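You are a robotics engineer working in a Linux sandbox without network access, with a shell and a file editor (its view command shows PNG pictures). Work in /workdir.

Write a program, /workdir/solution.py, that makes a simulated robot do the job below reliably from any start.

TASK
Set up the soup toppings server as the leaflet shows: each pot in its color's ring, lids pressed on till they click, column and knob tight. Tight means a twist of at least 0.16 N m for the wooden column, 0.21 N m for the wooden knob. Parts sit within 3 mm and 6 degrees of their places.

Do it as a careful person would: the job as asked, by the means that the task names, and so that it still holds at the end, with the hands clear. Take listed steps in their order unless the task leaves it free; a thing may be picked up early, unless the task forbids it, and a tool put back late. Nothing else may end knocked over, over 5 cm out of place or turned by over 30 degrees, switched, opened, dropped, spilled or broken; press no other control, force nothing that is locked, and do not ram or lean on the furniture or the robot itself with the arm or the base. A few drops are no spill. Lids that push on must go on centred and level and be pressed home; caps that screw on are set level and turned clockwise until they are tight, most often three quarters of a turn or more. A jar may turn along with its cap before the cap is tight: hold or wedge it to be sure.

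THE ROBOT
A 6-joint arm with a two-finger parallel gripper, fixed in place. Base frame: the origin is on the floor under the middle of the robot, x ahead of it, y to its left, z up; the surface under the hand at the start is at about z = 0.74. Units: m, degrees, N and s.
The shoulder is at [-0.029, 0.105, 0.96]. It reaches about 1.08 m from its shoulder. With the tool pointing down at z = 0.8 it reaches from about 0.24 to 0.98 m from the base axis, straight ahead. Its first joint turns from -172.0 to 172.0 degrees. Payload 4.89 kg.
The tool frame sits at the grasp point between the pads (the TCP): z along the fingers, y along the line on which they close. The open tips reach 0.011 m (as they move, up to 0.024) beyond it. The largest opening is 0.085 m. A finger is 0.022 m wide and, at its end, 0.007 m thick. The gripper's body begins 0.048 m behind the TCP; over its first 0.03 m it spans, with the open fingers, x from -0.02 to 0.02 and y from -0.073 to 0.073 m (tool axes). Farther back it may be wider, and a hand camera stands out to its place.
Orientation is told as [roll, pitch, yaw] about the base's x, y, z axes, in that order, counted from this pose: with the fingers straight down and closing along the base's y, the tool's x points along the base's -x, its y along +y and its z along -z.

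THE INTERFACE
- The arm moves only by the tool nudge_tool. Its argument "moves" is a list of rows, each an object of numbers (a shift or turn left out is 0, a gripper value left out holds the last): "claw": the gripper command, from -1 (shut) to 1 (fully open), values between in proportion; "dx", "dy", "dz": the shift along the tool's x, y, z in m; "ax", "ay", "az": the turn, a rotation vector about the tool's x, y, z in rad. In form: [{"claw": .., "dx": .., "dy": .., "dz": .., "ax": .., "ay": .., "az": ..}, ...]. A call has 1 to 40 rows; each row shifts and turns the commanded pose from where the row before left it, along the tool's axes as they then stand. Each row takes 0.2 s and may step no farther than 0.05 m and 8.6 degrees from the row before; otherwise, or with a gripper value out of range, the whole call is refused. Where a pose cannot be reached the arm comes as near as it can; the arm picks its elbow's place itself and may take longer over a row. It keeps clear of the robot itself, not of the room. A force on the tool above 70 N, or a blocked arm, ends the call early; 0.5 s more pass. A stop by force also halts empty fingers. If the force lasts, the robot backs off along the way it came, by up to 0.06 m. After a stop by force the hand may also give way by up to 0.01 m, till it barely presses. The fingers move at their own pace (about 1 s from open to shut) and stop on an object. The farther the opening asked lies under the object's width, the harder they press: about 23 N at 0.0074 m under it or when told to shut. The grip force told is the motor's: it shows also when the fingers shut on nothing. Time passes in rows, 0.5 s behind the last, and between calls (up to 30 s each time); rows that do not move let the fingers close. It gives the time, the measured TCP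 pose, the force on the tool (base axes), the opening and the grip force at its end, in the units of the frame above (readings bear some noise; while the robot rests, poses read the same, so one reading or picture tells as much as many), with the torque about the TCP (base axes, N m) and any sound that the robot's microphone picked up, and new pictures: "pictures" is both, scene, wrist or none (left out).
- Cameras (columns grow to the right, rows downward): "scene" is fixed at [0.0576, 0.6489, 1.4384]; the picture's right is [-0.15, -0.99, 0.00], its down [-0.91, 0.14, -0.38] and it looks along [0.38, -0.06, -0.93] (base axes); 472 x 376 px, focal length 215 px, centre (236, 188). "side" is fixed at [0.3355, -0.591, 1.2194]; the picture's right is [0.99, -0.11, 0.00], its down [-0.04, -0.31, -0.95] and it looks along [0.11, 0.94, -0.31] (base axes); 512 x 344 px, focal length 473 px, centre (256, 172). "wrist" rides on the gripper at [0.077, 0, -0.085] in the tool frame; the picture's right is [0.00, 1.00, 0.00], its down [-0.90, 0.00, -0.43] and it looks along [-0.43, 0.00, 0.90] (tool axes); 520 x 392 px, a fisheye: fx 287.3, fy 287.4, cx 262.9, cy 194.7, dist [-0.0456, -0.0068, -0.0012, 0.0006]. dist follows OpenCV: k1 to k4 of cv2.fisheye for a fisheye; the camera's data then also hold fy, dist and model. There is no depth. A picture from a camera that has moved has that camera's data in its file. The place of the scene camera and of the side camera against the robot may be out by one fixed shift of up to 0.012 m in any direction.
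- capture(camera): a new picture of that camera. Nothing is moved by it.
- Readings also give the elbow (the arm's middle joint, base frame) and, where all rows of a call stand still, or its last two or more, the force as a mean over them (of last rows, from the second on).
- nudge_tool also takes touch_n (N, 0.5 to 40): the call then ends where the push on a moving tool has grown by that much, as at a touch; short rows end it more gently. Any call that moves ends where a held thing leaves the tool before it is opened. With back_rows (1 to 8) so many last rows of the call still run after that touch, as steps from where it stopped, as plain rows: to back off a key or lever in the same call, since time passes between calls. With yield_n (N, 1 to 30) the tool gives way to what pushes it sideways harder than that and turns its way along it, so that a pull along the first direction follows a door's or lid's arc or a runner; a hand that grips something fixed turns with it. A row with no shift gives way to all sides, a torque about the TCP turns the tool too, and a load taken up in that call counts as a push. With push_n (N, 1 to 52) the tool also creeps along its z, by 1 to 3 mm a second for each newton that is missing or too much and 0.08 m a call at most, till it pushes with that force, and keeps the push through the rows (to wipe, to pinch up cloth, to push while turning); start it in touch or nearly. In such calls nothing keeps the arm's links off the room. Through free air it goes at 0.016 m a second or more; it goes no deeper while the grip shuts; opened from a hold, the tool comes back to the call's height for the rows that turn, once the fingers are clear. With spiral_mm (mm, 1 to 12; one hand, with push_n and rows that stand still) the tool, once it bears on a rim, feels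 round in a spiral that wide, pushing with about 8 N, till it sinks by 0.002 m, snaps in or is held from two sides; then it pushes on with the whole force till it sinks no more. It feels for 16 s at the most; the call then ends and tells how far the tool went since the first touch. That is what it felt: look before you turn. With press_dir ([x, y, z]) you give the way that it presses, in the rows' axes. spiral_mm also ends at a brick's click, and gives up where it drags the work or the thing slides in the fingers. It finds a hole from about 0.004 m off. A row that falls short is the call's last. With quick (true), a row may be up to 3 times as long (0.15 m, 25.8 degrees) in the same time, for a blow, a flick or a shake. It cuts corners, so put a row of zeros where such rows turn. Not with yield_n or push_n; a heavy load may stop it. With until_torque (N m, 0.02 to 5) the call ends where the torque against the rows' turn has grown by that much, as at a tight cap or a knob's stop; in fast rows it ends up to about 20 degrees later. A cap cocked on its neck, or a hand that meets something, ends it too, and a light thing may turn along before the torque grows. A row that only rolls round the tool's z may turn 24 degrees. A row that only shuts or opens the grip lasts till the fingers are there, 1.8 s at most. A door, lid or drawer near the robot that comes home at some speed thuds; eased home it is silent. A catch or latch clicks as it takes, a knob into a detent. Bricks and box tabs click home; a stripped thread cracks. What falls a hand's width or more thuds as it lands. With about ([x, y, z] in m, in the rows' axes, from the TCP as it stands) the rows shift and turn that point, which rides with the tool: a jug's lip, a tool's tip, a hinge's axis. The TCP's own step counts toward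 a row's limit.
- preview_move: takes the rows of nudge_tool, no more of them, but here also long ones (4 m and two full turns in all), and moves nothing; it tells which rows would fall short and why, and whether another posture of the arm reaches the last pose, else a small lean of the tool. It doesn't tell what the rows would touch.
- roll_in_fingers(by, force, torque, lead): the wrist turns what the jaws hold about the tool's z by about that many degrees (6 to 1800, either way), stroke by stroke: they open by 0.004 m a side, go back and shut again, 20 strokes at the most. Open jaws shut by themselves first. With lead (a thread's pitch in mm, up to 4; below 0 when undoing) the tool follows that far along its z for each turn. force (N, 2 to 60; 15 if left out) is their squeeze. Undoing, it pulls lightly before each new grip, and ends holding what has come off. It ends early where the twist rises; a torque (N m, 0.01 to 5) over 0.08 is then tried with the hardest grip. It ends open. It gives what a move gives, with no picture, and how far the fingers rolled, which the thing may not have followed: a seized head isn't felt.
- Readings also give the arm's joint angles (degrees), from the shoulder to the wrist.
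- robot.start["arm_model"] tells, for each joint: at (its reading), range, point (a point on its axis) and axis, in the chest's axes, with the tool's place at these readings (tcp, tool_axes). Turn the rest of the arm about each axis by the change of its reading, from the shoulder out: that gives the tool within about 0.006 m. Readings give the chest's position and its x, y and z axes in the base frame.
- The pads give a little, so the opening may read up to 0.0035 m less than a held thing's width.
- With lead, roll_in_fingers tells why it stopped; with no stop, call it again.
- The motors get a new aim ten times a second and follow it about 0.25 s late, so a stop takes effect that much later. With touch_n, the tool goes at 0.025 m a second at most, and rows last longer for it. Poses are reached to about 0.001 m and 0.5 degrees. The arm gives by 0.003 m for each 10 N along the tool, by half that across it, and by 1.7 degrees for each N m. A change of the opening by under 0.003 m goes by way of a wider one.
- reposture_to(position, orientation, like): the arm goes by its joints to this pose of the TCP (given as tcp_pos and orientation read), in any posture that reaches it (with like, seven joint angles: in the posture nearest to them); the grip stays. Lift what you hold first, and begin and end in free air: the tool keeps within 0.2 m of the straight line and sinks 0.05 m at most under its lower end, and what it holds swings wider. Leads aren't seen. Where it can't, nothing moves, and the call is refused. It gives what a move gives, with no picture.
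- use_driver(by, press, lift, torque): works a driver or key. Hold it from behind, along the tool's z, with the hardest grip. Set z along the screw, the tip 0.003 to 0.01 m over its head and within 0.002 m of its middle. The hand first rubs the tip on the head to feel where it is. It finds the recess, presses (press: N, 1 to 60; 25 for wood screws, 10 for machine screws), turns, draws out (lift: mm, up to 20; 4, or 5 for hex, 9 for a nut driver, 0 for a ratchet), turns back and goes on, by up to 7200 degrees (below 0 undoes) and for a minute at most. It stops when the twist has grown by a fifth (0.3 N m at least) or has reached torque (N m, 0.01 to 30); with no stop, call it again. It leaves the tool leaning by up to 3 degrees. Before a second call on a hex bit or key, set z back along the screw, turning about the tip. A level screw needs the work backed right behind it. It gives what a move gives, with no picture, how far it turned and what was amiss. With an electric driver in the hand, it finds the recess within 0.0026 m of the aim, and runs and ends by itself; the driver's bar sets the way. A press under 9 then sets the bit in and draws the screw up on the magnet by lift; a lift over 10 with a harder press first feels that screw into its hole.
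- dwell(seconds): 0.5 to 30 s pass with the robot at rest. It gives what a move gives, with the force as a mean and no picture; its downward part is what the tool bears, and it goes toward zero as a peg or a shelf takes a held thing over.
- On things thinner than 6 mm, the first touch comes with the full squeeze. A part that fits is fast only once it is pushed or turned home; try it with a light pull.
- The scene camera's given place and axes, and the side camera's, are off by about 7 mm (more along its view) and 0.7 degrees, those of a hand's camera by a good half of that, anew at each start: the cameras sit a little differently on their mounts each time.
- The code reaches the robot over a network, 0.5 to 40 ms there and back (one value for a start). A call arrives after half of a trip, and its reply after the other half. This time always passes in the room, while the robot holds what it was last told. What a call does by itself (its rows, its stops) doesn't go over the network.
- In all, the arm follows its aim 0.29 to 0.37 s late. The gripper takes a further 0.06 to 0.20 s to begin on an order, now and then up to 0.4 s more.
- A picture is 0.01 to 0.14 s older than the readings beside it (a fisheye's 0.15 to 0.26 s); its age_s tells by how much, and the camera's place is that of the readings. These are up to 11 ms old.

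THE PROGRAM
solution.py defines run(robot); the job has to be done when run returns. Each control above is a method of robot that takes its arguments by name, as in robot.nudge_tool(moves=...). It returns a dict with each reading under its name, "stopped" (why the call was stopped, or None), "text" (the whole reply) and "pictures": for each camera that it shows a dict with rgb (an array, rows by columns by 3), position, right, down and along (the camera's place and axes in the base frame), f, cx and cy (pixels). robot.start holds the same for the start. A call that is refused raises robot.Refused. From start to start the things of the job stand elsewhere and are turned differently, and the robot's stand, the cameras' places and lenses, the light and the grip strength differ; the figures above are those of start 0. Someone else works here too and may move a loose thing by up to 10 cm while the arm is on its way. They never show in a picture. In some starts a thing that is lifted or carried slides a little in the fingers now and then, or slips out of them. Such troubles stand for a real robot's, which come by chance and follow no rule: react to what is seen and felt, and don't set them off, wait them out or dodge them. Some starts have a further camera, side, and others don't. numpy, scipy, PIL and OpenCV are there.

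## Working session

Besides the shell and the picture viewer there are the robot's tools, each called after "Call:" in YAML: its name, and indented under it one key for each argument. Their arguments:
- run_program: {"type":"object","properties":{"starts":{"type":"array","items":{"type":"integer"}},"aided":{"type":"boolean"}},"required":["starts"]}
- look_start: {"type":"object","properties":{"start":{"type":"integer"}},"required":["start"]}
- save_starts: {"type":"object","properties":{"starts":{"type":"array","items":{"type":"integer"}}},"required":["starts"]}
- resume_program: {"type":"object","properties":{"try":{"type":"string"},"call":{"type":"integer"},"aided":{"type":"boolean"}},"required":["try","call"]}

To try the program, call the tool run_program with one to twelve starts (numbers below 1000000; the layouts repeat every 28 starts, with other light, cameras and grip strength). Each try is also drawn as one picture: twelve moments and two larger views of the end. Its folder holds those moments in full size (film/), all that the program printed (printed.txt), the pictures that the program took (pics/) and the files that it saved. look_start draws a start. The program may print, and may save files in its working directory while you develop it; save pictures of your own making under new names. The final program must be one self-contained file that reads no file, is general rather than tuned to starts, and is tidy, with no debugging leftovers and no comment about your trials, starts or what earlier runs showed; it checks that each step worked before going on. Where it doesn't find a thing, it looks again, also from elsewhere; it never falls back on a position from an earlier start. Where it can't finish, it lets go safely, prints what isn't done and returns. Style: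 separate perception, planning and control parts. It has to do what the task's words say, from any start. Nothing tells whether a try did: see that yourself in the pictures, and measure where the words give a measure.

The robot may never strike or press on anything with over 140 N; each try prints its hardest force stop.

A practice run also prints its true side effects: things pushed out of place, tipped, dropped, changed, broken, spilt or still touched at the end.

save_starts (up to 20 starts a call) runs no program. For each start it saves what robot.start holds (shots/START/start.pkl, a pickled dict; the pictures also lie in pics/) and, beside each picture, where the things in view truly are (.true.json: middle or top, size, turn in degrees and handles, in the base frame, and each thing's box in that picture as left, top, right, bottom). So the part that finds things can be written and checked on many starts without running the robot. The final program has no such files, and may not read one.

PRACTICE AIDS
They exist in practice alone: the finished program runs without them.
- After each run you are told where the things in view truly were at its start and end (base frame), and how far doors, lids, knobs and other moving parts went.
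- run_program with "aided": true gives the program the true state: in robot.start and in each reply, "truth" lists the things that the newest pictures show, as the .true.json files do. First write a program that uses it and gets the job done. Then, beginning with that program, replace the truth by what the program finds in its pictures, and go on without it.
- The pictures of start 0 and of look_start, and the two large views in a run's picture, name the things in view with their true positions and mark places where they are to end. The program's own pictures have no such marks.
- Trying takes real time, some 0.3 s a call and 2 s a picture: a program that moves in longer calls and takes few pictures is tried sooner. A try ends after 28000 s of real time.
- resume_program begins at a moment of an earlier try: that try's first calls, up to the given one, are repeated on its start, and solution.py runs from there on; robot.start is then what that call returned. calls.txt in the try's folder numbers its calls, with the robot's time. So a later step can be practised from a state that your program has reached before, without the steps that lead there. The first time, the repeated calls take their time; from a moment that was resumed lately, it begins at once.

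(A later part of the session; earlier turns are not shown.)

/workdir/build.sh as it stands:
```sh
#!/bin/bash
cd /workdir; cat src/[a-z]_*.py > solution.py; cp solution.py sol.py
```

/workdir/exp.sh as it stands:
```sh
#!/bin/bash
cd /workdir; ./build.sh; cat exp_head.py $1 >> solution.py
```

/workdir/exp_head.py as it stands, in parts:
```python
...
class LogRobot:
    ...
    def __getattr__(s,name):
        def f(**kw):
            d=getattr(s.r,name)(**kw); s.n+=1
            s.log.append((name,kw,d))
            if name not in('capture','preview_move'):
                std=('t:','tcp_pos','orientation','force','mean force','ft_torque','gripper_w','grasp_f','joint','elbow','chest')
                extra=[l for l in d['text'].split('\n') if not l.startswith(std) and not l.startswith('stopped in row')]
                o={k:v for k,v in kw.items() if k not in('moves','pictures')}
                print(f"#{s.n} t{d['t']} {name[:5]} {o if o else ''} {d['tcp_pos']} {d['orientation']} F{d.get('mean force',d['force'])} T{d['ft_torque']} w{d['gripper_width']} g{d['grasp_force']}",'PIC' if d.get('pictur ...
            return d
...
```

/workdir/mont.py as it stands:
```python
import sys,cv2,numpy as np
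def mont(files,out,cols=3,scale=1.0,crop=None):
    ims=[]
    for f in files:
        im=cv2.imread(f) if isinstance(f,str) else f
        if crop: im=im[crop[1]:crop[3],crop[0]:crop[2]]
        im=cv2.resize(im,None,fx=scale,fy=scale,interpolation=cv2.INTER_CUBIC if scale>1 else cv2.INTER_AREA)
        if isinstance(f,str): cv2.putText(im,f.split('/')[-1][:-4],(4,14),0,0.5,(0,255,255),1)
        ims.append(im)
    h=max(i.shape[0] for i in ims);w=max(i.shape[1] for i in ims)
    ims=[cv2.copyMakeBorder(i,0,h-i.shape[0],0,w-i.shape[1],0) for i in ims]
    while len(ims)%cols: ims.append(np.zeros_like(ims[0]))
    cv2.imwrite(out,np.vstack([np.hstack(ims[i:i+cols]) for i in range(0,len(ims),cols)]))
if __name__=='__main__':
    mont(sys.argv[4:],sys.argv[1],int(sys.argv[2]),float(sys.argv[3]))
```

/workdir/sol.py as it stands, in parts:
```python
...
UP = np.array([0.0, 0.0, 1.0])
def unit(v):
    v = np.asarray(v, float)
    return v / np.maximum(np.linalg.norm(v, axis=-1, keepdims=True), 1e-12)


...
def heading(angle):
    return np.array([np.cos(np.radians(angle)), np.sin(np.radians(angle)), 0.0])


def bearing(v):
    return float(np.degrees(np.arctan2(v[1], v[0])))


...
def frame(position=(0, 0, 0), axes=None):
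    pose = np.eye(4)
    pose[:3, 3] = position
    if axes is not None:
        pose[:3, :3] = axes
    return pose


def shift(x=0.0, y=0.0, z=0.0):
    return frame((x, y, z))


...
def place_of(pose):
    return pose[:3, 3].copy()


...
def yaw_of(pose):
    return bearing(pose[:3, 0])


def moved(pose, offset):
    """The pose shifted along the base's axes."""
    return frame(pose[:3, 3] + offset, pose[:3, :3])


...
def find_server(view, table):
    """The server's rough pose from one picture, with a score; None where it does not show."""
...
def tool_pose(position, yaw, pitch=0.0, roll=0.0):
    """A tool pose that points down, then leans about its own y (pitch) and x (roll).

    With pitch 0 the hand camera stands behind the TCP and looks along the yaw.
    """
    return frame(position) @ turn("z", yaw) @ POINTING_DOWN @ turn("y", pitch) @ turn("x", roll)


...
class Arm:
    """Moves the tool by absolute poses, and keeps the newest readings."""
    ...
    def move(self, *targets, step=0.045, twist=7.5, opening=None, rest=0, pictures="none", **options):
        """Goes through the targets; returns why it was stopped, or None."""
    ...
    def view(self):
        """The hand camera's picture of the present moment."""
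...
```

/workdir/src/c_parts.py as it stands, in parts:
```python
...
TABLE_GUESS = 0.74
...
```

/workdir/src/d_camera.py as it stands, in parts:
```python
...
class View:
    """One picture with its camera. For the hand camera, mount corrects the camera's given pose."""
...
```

View /workdir/v/a.png

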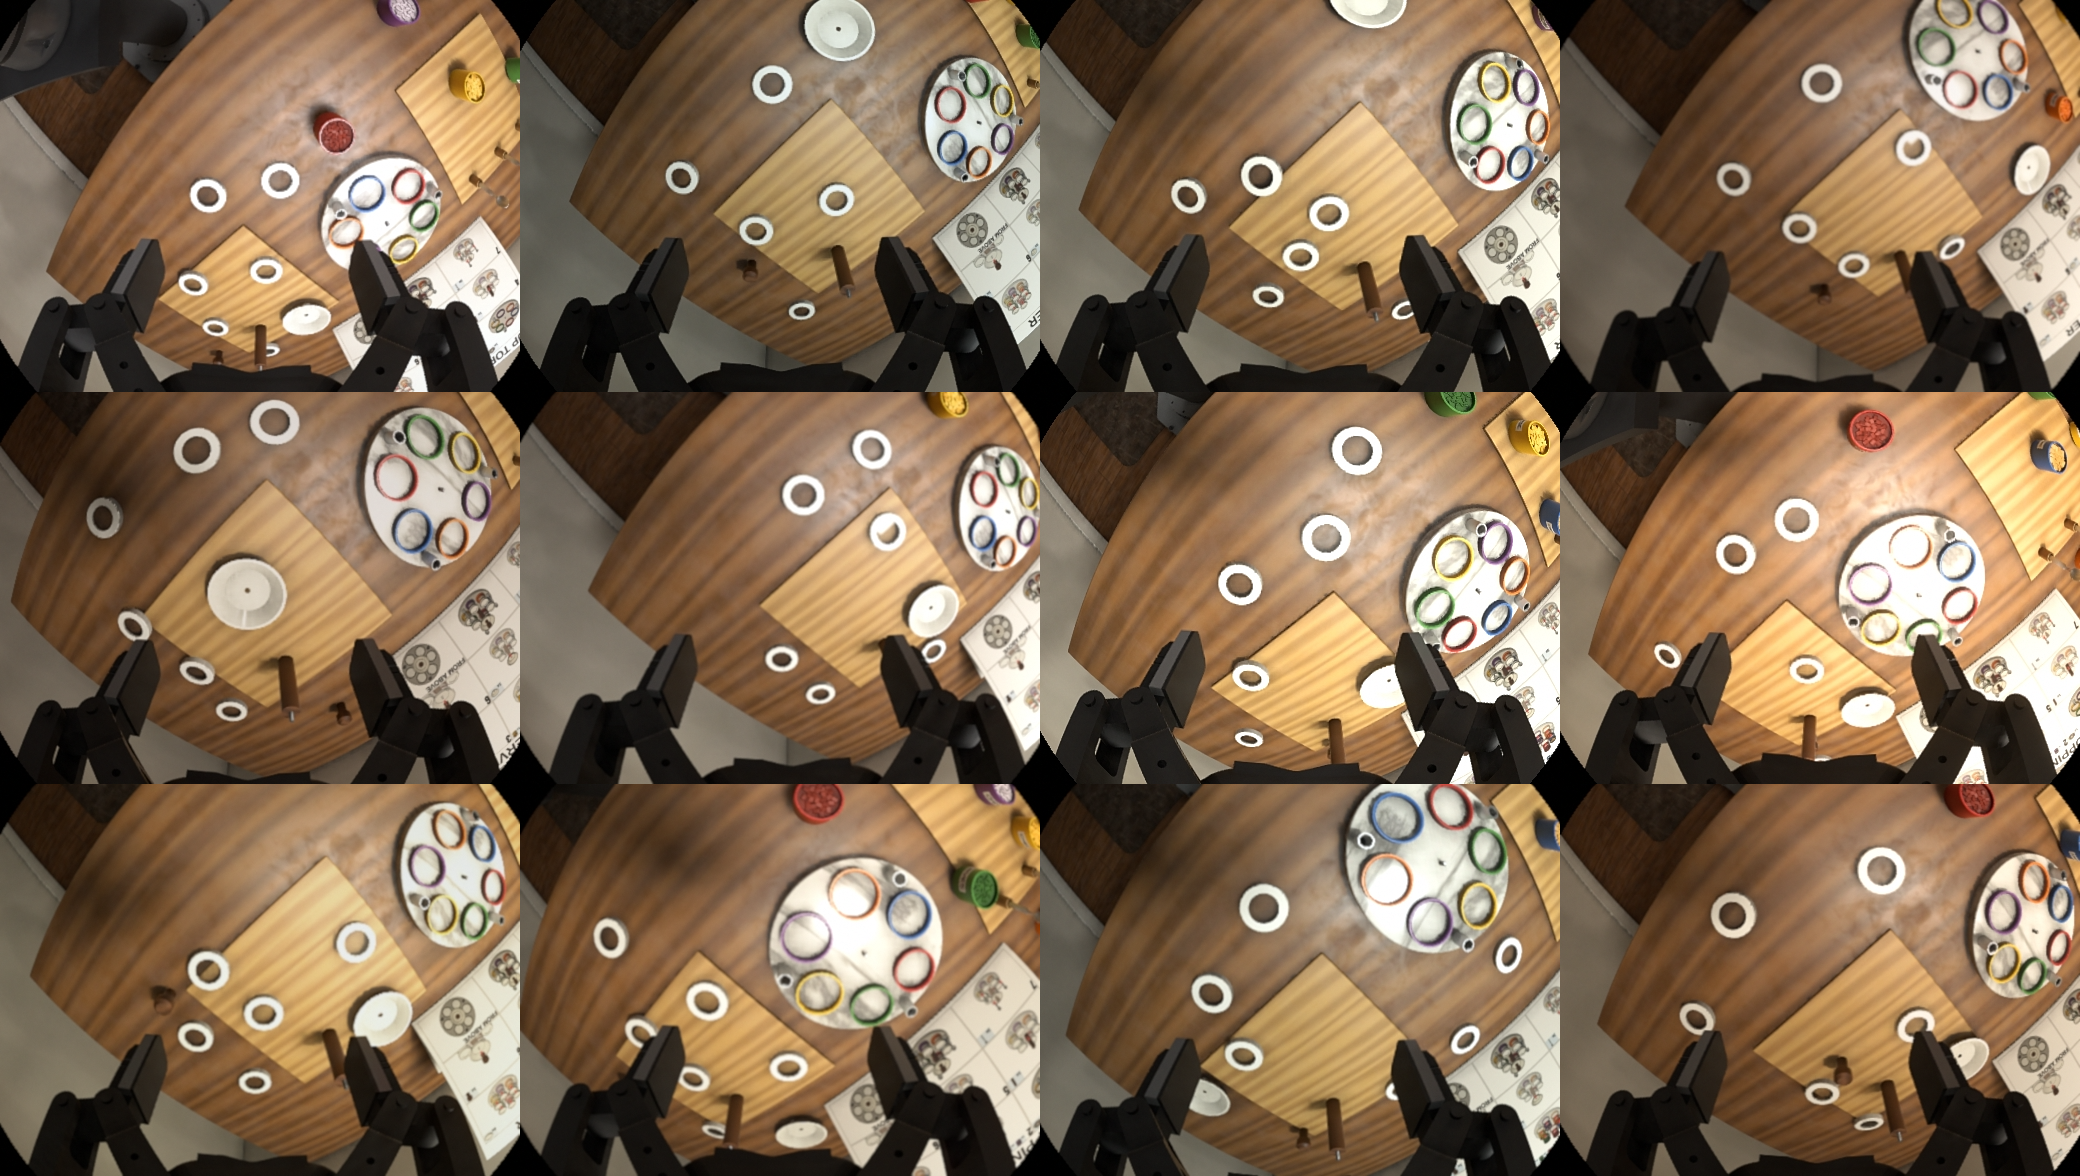

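```bash
cd /workdir; cat > e6.py <<'E'
def experiment(r):
    a=Arm(r)
    k=a.kinematics
    pics=r.start['pictures']
    views=[View(pics['scene']),a.view()]
    found=[f for f in (find_server(v,TABLE_GUESS) for v in views) if f]
    S=max(found,key=lambda f:f[1])[0]
    print('server',place_of(S),yaw_of(S),[f[1] for f in found])
    b=bearing(place_of(S)-k.origin)
    H=1.06
    a.move(moved(a.aim,(max(H-a.aim[2,3],0))*UP))
    spots=[(.74,-40),(.74,-14),(.74,14),(.74,40),(.46,42),(.46,14),(.46,-14),(.46,-42)]
    for rad,db in spots:
        p=k.origin+rad*heading(b+db);p[2]=H
        a.move(tool_pose(p,b+db),step=.049,twist=8,rest=2,pictures='wrist')
    c=place_of(S)
    for yaw,pitch,roll,h in ((-110,10,0,.2),(-50,25,0,.16),(0,-10,0,.13),(0,10,20,.18),(50,25,0,.22),(110,10,-15,.16)):
        t=tool_pose([0,0,0],b+yaw,pitch,roll)
        cam=t@shift(.077,0,-.085)
        look=t[:3,:3]@unit([-.30,0,.95])
        p=c-look*(h+.085)/-look[2]-place_of(cam)
        a.move(frame(p,t[:3,:3]),step=.049,twist=8,rest=2,pictures='wrist')
E
./exp.sh e6.py
```

```text
(no output)
```

Call:
run_program:
  starts: [1,2,3,4]

```text
start 1: the program ran to its end; ended at 39 s after 15 calls; force stops 0; side effects: none; picture: runs/011_start1/film.png
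truly, at the start (base frame, m): marble server middle [0.514, 0.511, 0.765], turned 132.0 degrees; cheese pot middle [0.228, 0.617, 0.772], turned -15.0 degrees; chives pot middle [0.313, 0.648, 0.772], turned -111.0 degrees; bacon pot middle [0.271, 0.493, 0.772], turned -96.0 degrees; croutons pot middle [0.197, 0.743, 0.772], turned -118.0 degrees; carrot pot middle [0.091, 0.497, 0.764], turned -139.0 degrees; onion pot middle [0.41, 0.874, 0.764], turned 163.0 degrees; topping spoon middle [0.29, 0.792, 0.806], turned -45.0 degrees; topping spoon middle [0.35, 0.732, 0.806], turned -45.0 degrees; topping spoon middle [0.41, 0.672, 0.806], turned -45.0 degrees; cracker dish middle [0.395, 0.257, 0.751], turned 29.0 degrees; pot lid middle [0.294, 0.32, 0.746], turned -156.0 degrees; pot lid middle [0.663, 0.263, 0.754], turned 160.0 degrees; pot lid middle [0.721, 0.131, 0.754], turned -60.0 degrees; pot lid middle [0.482, 0.162, 0.746], turned 6.0 degrees; pot lid middle [0.625, 0.01, 0.746], turned -21.0 degrees
truly, at the end (base frame, m): marble server middle [0.514, 0.511, 0.765], turned 132.0 degrees; cheese pot middle [0.228, 0.617, 0.772], turned -15.0 degrees; chives pot middle [0.313, 0.648, 0.772], turned -111.0 degrees; bacon pot middle [0.271, 0.493, 0.772], turned -96.0 degrees; croutons pot middle [0.197, 0.743, 0.772], turned -118.0 degrees; carrot pot middle [0.091, 0.497, 0.764], turned -139.0 degrees; onion pot middle [0.41, 0.874, 0.764], turned 163.0 degrees; topping spoon middle [0.29, 0.792, 0.806], turned -45.0 degrees; topping spoon middle [0.35, 0.732, 0.806], turned -45.0 degrees; topping spoon middle [0.41, 0.672, 0.806], turned -45.0 degrees; cracker dish middle [0.395, 0.257, 0.751], turned 29.0 degrees; pot lid middle [0.294,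 0.32, 0.746], turned -156.0 degrees; pot lid middle [0.663, 0.263, 0.754], turned 160.0 degrees; pot lid middle [0.721, 0.131, 0.754], turned -60.0 degrees; pot lid middle [0.482, 0.162, 0.746], turned 6.0 degrees; pot lid middle [0.625, 0.01, 0.746], turned -21.0 degrees
server [0.50906504 0.50503663 0.762     ] 133.0 [0.06572530418634415, 0.6301806569099426]
#1 t3.8 nudge  [0.5324, 0.1755, 1.0781] [0.0, 0.0, 0.0] F[0.29, -0.08, 0.14] T[0.0, 0.05, 0.03] w0.085 g0.0   
#2 t6.1 nudge  [0.7905, 0.1044, 1.0628] [-0.2, -0.2, 8.3] F[0.63, -0.29, 0.38] T[0.01, 0.02, -0.05] w0.085 g0.0 PIC  
#3 t8.6 nudge  [0.6699, 0.4164, 1.0619] [0.0, -0.2, 34.2] F[-0.48, 0.76, 0.5] T[0.01, -0.02, -0.03] w0.085 g0.2 PIC  
#4 t11.2 nudge  [0.4033, 0.6536, 1.0605] [-0.1, 0.0, 62.3] F[-0.4, 0.32, 0.04] T[-0.01, -0.02, 0.0] w0.085 g0.2 PIC  
#5 t13.7 nudge  [0.0863, 0.7398, 1.0601] [-0.2, 0.2, 88.4] F[-0.83, 0.22, 0.15] T[-0.03, -0.03, -0.04] w0.085 g0.1 PIC  
#6 t16.0 nudge  [0.0606, 0.4573, 1.0571] [0.1, 0.0, 90.5] F[-0.09, -1.04, -0.53] T[-0.01, -0.01, 0.01] w0.085 g0.1 PIC  
#7 t18.1 nudge  [0.2747, 0.4065, 1.0574] [-0.1, 0.0, 62.3] F[0.88, -0.21, 0.0] T[-0.01, 0.02, -0.02] w0.085 g0.0 PIC  
#8 t20.1 nudge  [0.4387, 0.2589, 1.0606] [0.0, 0.0, 34.4] F[0.99, -0.82, 0.11] T[0.02, 0.0, -0.02] w0.085 g0.1 PIC  
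#9 t22.2 nudge  [0.5159, 0.0487, 1.0617] [-0.1, 0.2, 6.5] F[-0.09, -0.86, -0.29] T[0.01, -0.01, 0.0] w0.085 g0.0 PIC  
#10 t26.1 nudge  [0.5207, 0.4827, 0.948] [0.2, 10.0, -61.5] F[-0.02, 0.69, 0.12] T[-0.01, 0.02, 0.0] w0.085 g0.1 PIC  
#11 t29.0 nudge  [0.5751, 0.503, 0.8984] [0.2, 25.0, -1.6] F[0.02, -0.16, 0.04] T[0.03, -0.03, 0.03] w0.085 g0.1 PIC  
#12 t31.7 nudge  [0.4954, 0.488, 0.9063] [0.1, -9.9, 48.0] F[0.14, -0.09, 0.04] T[-0.03, 0.01, 0.01] w0.085 g0.0 PIC  
#13 t33.6 nudge  [0.4748, 0.5611, 0.9347] [-20.2, 10.0, 48.1] F[-0.26, 0.05, 0.44] T[0.02, 0.0, 0.0] w0.085 g0.0 PIC  
#14 t36.0 nudge  [0.4983, 0.5773, 0.9564] [-0.1, 25.0, 98.4] F[0.13, -0.07, 0.28] T[-0.02, 0.02, 0.0] w0.085 g0.1 PIC  
#15 t38.7 nudge  [0.4994, 0.5517, 0.9124] [14.8, 10.0, 158.3] F[0.17, -0.37, 0.13] T[0.0, 0.02, 0.0] w0.085 g0.1 PIC

start 2: the program ran to its end; ended at 38 s after 15 calls; force stops 0; side effects: none; picture: runs/011_start2/film.png
truly, at the start (base frame, m): marble server middle [0.509, 0.487, 0.765], turned -144.0 degrees; cheese pot middle [0.169, 0.859, 0.764], turned 53.0 degrees; chives pot middle [0.121, 0.465, 0.764], turned 111.0 degrees; bacon pot middle [0.26, 0.711, 0.772], turned -72.0 degrees; croutons pot middle [0.088, 0.734, 0.764], turned 75.0 degrees; carrot pot middle [0.27, 0.334, 0.764], turned -73.0 degrees; onion pot middle [0.297, 0.58, 0.772], turned 19.0 degrees; topping spoon middle [0.29, 0.792, 0.806], turned -45.0 degrees; topping spoon middle [0.35, 0.732, 0.806], turned -45.0 degrees; topping spoon middle [0.41, 0.672, 0.806], turned -45.0 degrees; cracker dish middle [0.355, 0.253, 0.751], turned 21.0 degrees; pot lid middle [0.662, 0.211, 0.754], turned 143.0 degrees; pot lid middle [0.894, 0.379, 0.746],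 turned 99.0 degrees; pot lid middle [0.842, 0.11, 0.746], turned 153.0 degrees; pot lid middle [0.606, 0.116, 0.751], turned -165.0 degrees; pot lid middle [0.638, -0.001, 0.746], turned 106.0 degrees
truly, at the end (base frame, m): marble server middle [0.509, 0.487, 0.765], turned -144.0 degrees; cheese pot middle [0.169, 0.859, 0.764], turned 53.0 degrees; chives pot middle [0.121, 0.465, 0.764], turned 111.0 degrees; bacon pot middle [0.26, 0.711, 0.772], turned -72.0 degrees; croutons pot middle [0.088, 0.734, 0.764], turned 75.0 degrees; carrot pot middle [0.27, 0.334, 0.764], turned -73.0 degrees; onion pot middle [0.297, 0.58, 0.772], turned 19.0 degrees; topping spoon middle [0.29, 0.792, 0.806], turned -45.0 degrees; topping spoon middle [0.35, 0.732, 0.806], turned -45.0 degrees; topping spoon middle [0.41, 0.672, 0.806], turned -45.0 degrees; cracker dish middle [0.355, 0.253, 0.751], turned 21.0 degrees; pot lid middle [0.662, 0.211, 0.754], turned 143.0 degrees; pot lid middle [0.894, 0.379, 0.746], turned 99.0 degrees; pot lid middle [0.842, 0.11, 0.746], turned 153.0 degrees; pot lid middle [0.606, 0.116, 0.751], turned -165.0 degrees; pot lid middle [0.638, -0.001, 0.746], turned 106.0 degrees
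server [0.50372693 0.4891435  0.762     ] -144.0 [0.2400103509426117, 0.6369947195053101]
#1 t3.8 nudge  [0.5319, 0.1764, 1.0602] [0.0, 0.0, 0.0] F[0.1, -0.5, 0.7] T[0.01, 0.06, 0.01] w0.0853 g0.0   
#2 t6.0 nudge  [0.793, 0.1005, 1.0605] [0.1, 0.0, 7.8] F[0.65, -0.15, -0.05] T[-0.02, 0.02, -0.03] w0.0853 g0.0 PIC  
#3 t8.6 nudge  [0.6753, 0.412, 1.0605] [0.1, 0.1, 33.8] F[-0.33, 0.59, -0.1] T[0.0, 0.0, -0.01] w0.0853 g0.1 PIC  
#4 t11.3 nudge  [0.411, 0.6511, 1.0608] [0.1, -0.2, 61.8] F[-0.69, 0.53, 0.08] T[0.0, -0.02, -0.01] w0.0853 g0.1 PIC  
#5 t13.7 nudge  [0.0889, 0.7381, 1.0609] [-0.1, 0.0, 87.5] F[-0.7, 0.23, 0.31] T[0.0, 0.0, 0.02] w0.0853 g0.0 PIC  
#6 t15.9 nudge  [0.0613, 0.4602, 1.0593] [0.1, -0.1, 89.6] F[-0.2, -0.83, -0.08] T[0.0, 0.04, -0.02] w0.0853 g0.0 PIC  
#7 t18.0 nudge  [0.2784, 0.4039, 1.0592] [0.2, 0.1, 61.7] F[0.33, -0.18, -0.02] T[-0.01, 0.0, -0.01] w0.0853 g0.1 PIC  
#8 t20.0 nudge  [0.4435, 0.2544, 1.059] [-0.1, -0.2, 34.0] F[0.86, -0.81, 0.01] T[-0.01, -0.02, -0.01] w0.0853 g0.0 PIC  
#9 t22.0 nudge  [0.518, 0.0454, 1.0606] [-0.1, -0.2, 5.9] F[0.6, -0.5, -0.13] T[-0.05, 0.02, -0.03] w0.0853 g0.1 PIC  
#10 t25.8 nudge  [0.5151, 0.4679, 0.95] [-0.1, 10.1, -62.0] F[0.2, 0.7, -0.38] T[-0.01, 0.01, 0.04] w0.0853 g0.0 PIC  
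#11 t28.7 nudge  [0.5699, 0.4857, 0.8979] [0.2, 25.1, -2.2] F[-0.08, -0.16, -0.27] T[-0.01, -0.02, -0.01] w0.0853 g0.1 PIC  
#12 t31.3 nudge  [0.4896, 0.4732, 0.9071] [0.0, -10.0, 47.6] F[-0.05, -0.19, 0.19] T[-0.04, 0.0, 0.0] w0.0853 g0.1 PIC  
#13 t33.1 nudge  [0.4719, 0.5479, 0.9352] [-20.1, 10.0, 47.6] F[-0.25, 0.06, 0.46] T[-0.01, -0.02, -0.01] w0.0853 g0.1 PIC  
#14 t35.6 nudge  [0.494, 0.5611, 0.9577] [0.2, 25.1, 97.8] F[-0.33, -0.1, -0.02] T[0.0, 0.01, 0.0] w0.0853 g0.1 PIC  
#15 t38.2 nudge  [0.4952, 0.5364, 0.9127] [15.0, 10.1, 157.8] F[0.26, 0.35, -0.05] T[0.0, -0.03, 0.02] w0.0853 g0.1 PIC

start 3: the program ran to its end; ended at 39 s after 15 calls; force stops 0; side effects: none; picture: runs/011_start3/film.png
truly, at the start (base frame, m): marble server middle [0.396, 0.366, 0.765], turned -144.0 degrees; cheese pot middle [0.242, 0.61, 0.772], turned 116.0 degrees; chives pot middle [0.425, 0.915, 0.764], turned -5.0 degrees; bacon pot middle [0.194, 0.887, 0.764], turned -125.0 degrees; croutons pot middle [0.104, 0.772, 0.764], turned -126.0 degrees; carrot pot middle [0.454, 0.578, 0.764], turned -55.0 degrees; onion pot middle [0.229, 0.453, 0.764], turned -164.0 degrees; topping spoon middle [0.29, 0.792, 0.806], turned -45.0 degrees; topping spoon middle [0.35, 0.732, 0.806], turned -45.0 degrees; topping spoon middle [0.41, 0.672, 0.806], turned -45.0 degrees; cracker dish middle [0.588, 0.532, 0.751], turned -56.0 degrees; pot lid middle [0.561, 0.27, 0.754], turned -91.0 degrees; pot lid middle [0.468, 0.13, 0.746], turned -90.0 degrees; pot lid middle [0.785, 0.188, 0.754], turned -116.0 degrees; pot lid middle [0.755, 0.379, 0.753], turned -111.0 degrees; pot lid middle [0.703, 0.092, 0.754], turned 147.0 degrees
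truly, at the end (base frame, m): marble server middle [0.396, 0.366, 0.765], turned -144.0 degrees; cheese pot middle [0.242, 0.61, 0.772], turned 116.0 degrees; chives pot middle [0.425, 0.915, 0.764], turned -5.0 degrees; bacon pot middle [0.194, 0.887, 0.764], turned -125.0 degrees; croutons pot middle [0.104, 0.772, 0.764], turned -126.0 degrees; carrot pot middle [0.454, 0.578, 0.764], turned -55.0 degrees; onion pot middle [0.229, 0.453, 0.764], turned -164.0 degrees; topping spoon middle [0.29, 0.792, 0.806], turned -45.0 degrees; topping spoon middle [0.35, 0.732, 0.806], turned -45.0 degrees; topping spoon middle [0.41, 0.672, 0.806], turned -45.0 degrees; cracker dish middle [0.588, 0.532, 0.751], turned -56.0 degrees; pot lid middle [0.561, 0.27, 0.754], turned -91.0 degrees; pot lid middle [0.468, 0.13, 0.746], turned -90.0 degrees; pot lid middle [0.785, 0.188, 0.754], turned -116.0 degrees; pot lid middle [0.755, 0.379, 0.753], turned -111.0 degrees; pot lid middle [0.703, 0.092, 0.754], turned 147.0 degrees
server [0.39979681 0.36061874 0.762     ] -144.0 [0.19011953473091125, 0.41125425696372986]
#1 t3.9 nudge  [0.5279, 0.1291, 1.078] [0.0, 0.0, 0.0] F[-0.28, 0.26, -0.08] T[0.0, 0.0, 0.03] w0.0852 g0.2   
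#2 t6.2 nudge  [0.7959, 0.0842, 1.06] [-0.1, -0.1, 6.5] F[1.0, 0.12, 0.45] T[0.04, 0.01, 0.01] w0.0852 g0.0 PIC  
#3 t8.9 nudge  [0.6843, 0.3989, 1.0641] [0.0, -0.1, 32.8] F[-0.24, 0.83, -0.19] T[0.03, -0.02, 0.01] w0.0852 g0.1 PIC  
#4 t11.6 nudge  [0.4222, 0.6479, 1.0594] [-0.1, 0.0, 60.7] F[-0.53, 0.52, 0.11] T[0.0, 0.02, 0.0] w0.0852 g0.1 PIC  
#5 t14.1 nudge  [0.1033, 0.7365, 1.0556] [-0.2, 0.1, 86.6] F[-0.47, 0.1, 0.14] T[0.02, -0.02, 0.0] w0.0852 g0.1 PIC  
#6 t16.5 nudge  [0.0658, 0.4559, 1.058] [-0.1, 0.0, 88.7] F[0.12, -0.91, -0.09] T[0.02, 0.0, 0.02] w0.0852 g0.0 PIC  
#7 t18.6 nudge  [0.2831, 0.3973, 1.0585] [0.0, -0.2, 60.7] F[0.53, -0.1, 0.08] T[0.03, 0.03, 0.01] w0.0852 g0.1 PIC  
#8 t20.7 nudge  [0.4497, 0.2474, 1.061] [-0.1, 0.1, 33.0] F[0.51, -0.64, -0.26] T[0.02, -0.01, 0.01] w0.0852 g0.0 PIC  
#9 t22.9 nudge  [0.5223, 0.0381, 1.0606] [-0.1, 0.0, 4.8] F[0.07, -1.17, 0.05] T[0.01, -0.01, -0.01] w0.0852 g0.1 PIC  
#10 t26.6 nudge  [0.4114, 0.3386, 0.9499] [-0.2, 10.1, -63.3] F[0.25, 0.6, -0.24] T[-0.01, 0.02, 0.02] w0.0852 g0.1 PIC  
#11 t29.3 nudge  [0.4657, 0.3559, 0.8972] [0.0, 25.1, -3.2] F[0.04, 0.05, -0.14] T[-0.01, 0.0, 0.02] w0.0852 g0.1 PIC  
#12 t32.0 nudge  [0.3857, 0.3445, 0.9067] [0.0, -9.9, 46.8] F[-0.14, 0.04, 0.11] T[0.01, 0.0, 0.05] w0.0852 g0.0 PIC  
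#13 t34.0 nudge  [0.3712, 0.4189, 0.9353] [-19.9, 10.0, 46.7] F[-0.36, 0.18, 0.26] T[0.0, 0.01, -0.02] w0.0852 g0.2 PIC  
#14 t36.5 nudge  [0.3914, 0.4341, 0.9573] [0.1, 25.0, 96.7] F[-0.08, -0.03, 0.23] T[0.02, 0.01, 0.02] w0.0852 g0.0 PIC  
#15 t39.2 nudge  [0.3926, 0.4084, 0.9126] [15.3, 10.0, 156.6] F[-0.06, -0.15, -0.31] T[-0.02, -0.01, 0.0] w0.0852 g0.0 PIC

start 4: the program ran to its end; ended at 39 s after 15 calls; force stops 0; side effects: none; picture: runs/011_start4/film.png
truly, at the start (base frame, m): marble server middle [0.46, 0.441, 0.765], turned 146.0 degrees; cheese pot middle [0.145, 0.369, 0.764], turned 2.0 degrees; chives pot middle [0.124, 0.578, 0.772], turned 47.0 degrees; bacon pot middle [-0.039, 0.546, 0.764], turned 58.0 degrees; croutons pot middle [0.416, 0.767, 0.764], turned 95.0 degrees; carrot pot middle [0.126, 0.811, 0.764], turned 24.0 degrees; onion pot middle [0.28, 0.241, 0.764], turned -96.0 degrees; topping spoon middle [0.254, 0.757, 0.806], turned -45.0 degrees; topping spoon middle [0.315, 0.697, 0.806], turned -45.0 degrees; topping spoon middle [0.375, 0.636, 0.806], turned -45.0 degrees; cracker dish middle [0.61, 0.186, 0.759], turned -88.0 degrees; pot lid middle [0.397, 0.222, 0.746], turned 123.0 degrees; pot lid middle [0.501, -0.01, 0.746], turned -93.0 degrees; pot lid middle [0.857, 0.147, 0.746], turned 149.0 degrees; pot lid middle [0.428, 0.13, 0.746], turned -150.0 degrees; pot lid middle [0.67, 0.009, 0.75], turned 57.0 degrees
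truly, at the end (base frame, m): marble server middle [0.46, 0.441, 0.765], turned 146.0 degrees; cheese pot middle [0.145, 0.369, 0.764], turned 2.0 degrees; chives pot middle [0.124, 0.578, 0.772], turned 47.0 degrees; bacon pot middle [-0.039, 0.546, 0.764], turned 58.0 degrees; croutons pot middle [0.416, 0.767, 0.764], turned 95.0 degrees; carrot pot middle [0.126, 0.811, 0.764], turned 24.0 degrees; onion pot middle [0.28, 0.241, 0.764], turned -96.0 degrees; topping spoon middle [0.254, 0.757, 0.806], turned -45.0 degrees; topping spoon middle [0.315, 0.697, 0.806], turned -45.0 degrees; topping spoon middle [0.375, 0.636, 0.806], turned -45.0 degrees; cracker dish middle [0.61, 0.186, 0.759], turned -88.0 degrees; pot lid middle [0.397, 0.222, 0.746], turned 123.0 degrees; pot lid middle [0.501, -0.01, 0.746], turned -93.0 degrees; pot lid middle [0.857, 0.147, 0.746], turned 149.0 degrees; pot lid middle [0.428, 0.13, 0.746], turned -150.0 degrees; pot lid middle [0.67, 0.009, 0.75], turned 57.0 degrees
server [0.45873687 0.43368014 0.762     ] 146.0 [0.061176493763923645, 0.5908202528953552]
#1 t4.1 nudge  [0.5216, 0.2007, 1.058] [0.1, 0.0, 0.0] F[-0.4, -0.2, 0.2] T[-0.03, -0.03, 0.0] w0.0853 g0.0   
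#2 t6.3 nudge  [0.7943, 0.0975, 1.059] [0.0, 0.2, 7.4] F[0.68, -0.12, 0.51] T[0.01, -0.02, -0.01] w0.0853 g0.0 PIC  
#3 t8.8 nudge  [0.6784, 0.4074, 1.0572] [0.1, 0.3, 33.4] F[-0.52, 0.64, 0.08] T[0.03, -0.04, 0.03] w0.0853 g0.1 PIC  
#4 t11.4 nudge  [0.4158, 0.648, 1.0565] [0.0, -0.1, 61.5] F[-0.51, 0.68, 0.12] T[0.01, -0.01, -0.03] w0.0853 g0.0 PIC  
#5 t13.9 nudge  [0.0862, 0.7394, 1.0578] [0.0, 0.2, 87.2] F[-0.92, -0.06, 0.32] T[0.02, 0.01, 0.01] w0.0853 g0.0 PIC  
#6 t16.2 nudge  [0.0651, 0.46, 1.0591] [-0.2, 0.1, 89.3] F[-0.01, -1.03, -0.43] T[-0.03, 0.05, 0.02] w0.0853 g0.0 PIC  
#7 t18.3 nudge  [0.2762, 0.4037, 1.0601] [-0.1, 0.3, 61.7] F[0.87, -0.08, 0.08] T[-0.03, -0.01, -0.03] w0.0853 g0.0 PIC  
#8 t20.3 nudge  [0.4404, 0.2513, 1.0621] [-0.1, 0.0, 33.5] F[0.8, -0.59, 0.01] T[-0.03, 0.04, 0.01] w0.0853 g0.1 PIC  
#9 t22.4 nudge  [0.5177, 0.0425, 1.0572] [-0.1, 0.0, 5.3] F[0.53, -1.16, -0.32] T[0.02, 0.0, 0.02] w0.0853 g0.1 PIC  
#10 t26.3 nudge  [0.468, 0.4117, 0.9486] [-0.2, 10.0, -62.4] F[-0.03, 0.8, -0.08] T[-0.01, 0.0, 0.02] w0.0853 g0.0 PIC  
#11 t28.9 nudge  [0.5237, 0.4293, 0.8969] [-0.1, 25.0, -2.6] F[-0.03, 0.12, 0.32] T[-0.03, -0.02, 0.02] w0.0853 g0.1 PIC  
#12 t31.6 nudge  [0.4444, 0.4163, 0.9074] [-0.2, -9.8, 47.5] F[-0.16, -0.11, -0.26] T[0.01, -0.02, -0.02] w0.0853 g0.0 PIC  
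#13 t33.5 nudge  [0.4292, 0.4905, 0.9357] [-20.1, 9.9, 47.4] F[-0.19, 0.11, 0.43] T[-0.02, 0.0, -0.01] w0.0853 g0.0 PIC  
#14 t36.0 nudge  [0.4503, 0.5057, 0.9572] [0.2, 25.1, 97.4] F[-0.3, 0.09, 0.36] T[0.03, -0.02, -0.01] w0.0853 g0.1 PIC  
#15 t38.6 nudge  [0.4503, 0.4796, 0.9129] [14.9, 10.1, 157.5] F[0.24, -0.04, -0.14] T[0.0, -0.01, -0.02] w0.0853 g0.0 PIC
```

```bash
cd /workdir; python3 - <<E
from dev import *
log=pickle.load(open('runs/011_start3/log.pkl','rb'))
ims=[d['pictures']['wrist']['rgb'][:,:,::-1] for n,k,d in log if d.get('pictures')]
print(len(ims))
mont(ims,'v/a.png',4,0.9)
E
```

```text
14
```

View /workdir/v/a.png

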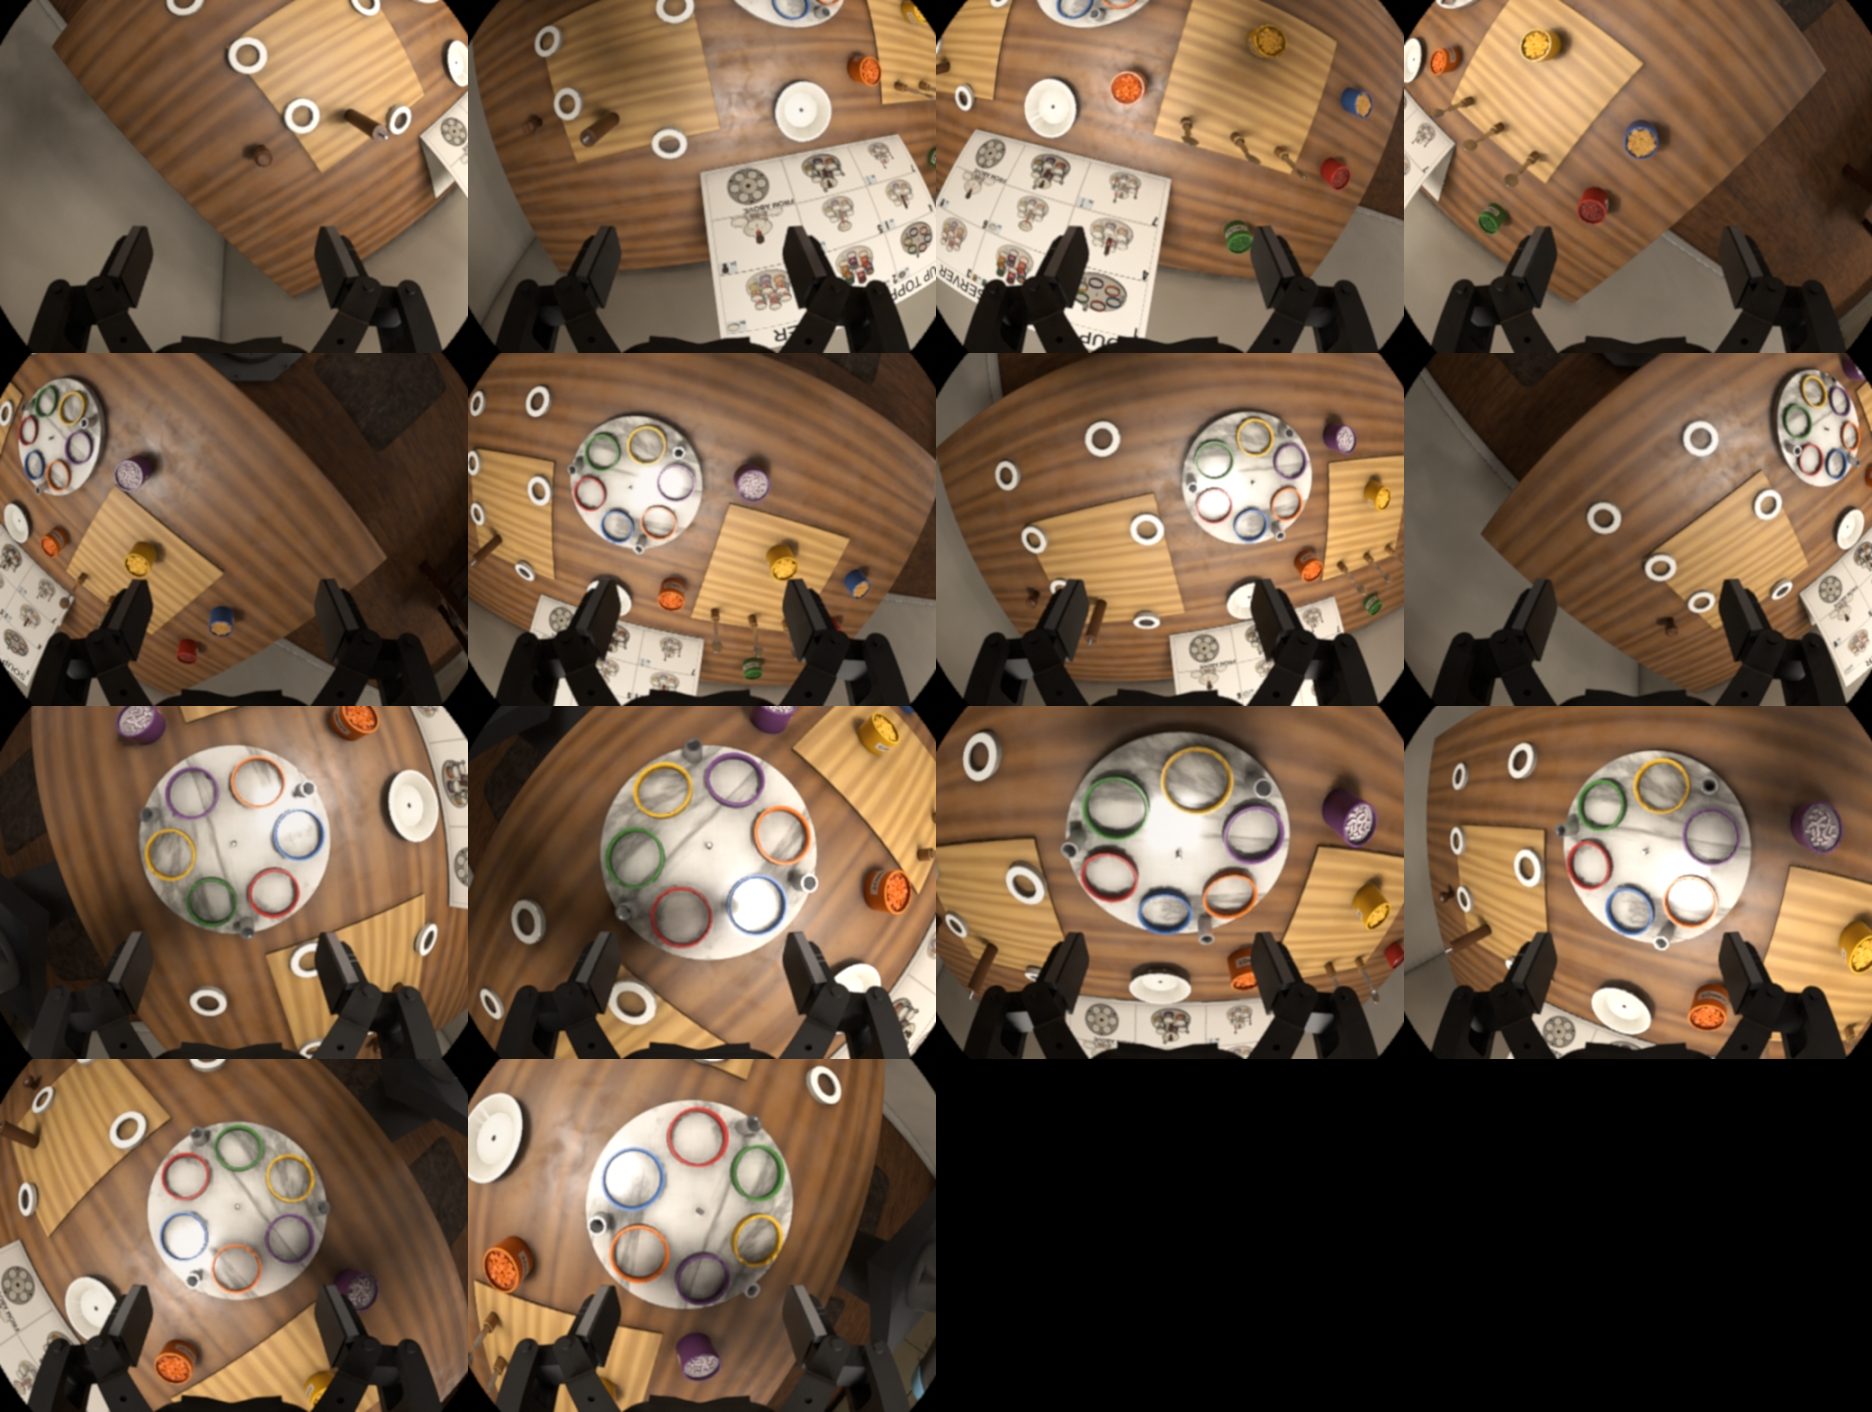

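```bash
cd /workdir; sed -i 's/spots=\[(.74,-40),(.74,-14),(.74,14),(.74,40),(.46,42),(.46,14),(.46,-14),(.46,-42)\]/spots=[(.72,-33),(.72,-12),(.72,12),(.72,33),(.44,42),(.44,14),(.44,-14),(.44,-42)]/; s/^    print(.server.*$//' e6.py; sed -i "s/if name not in('capture','preview_move'):/if name not in('capture','preview_move') and not globals().get('QUIET'):/" exp_head.py; echo "QUIET=True" >> e6.py; ./exp.sh e6.py
```

```text
(no output)
```

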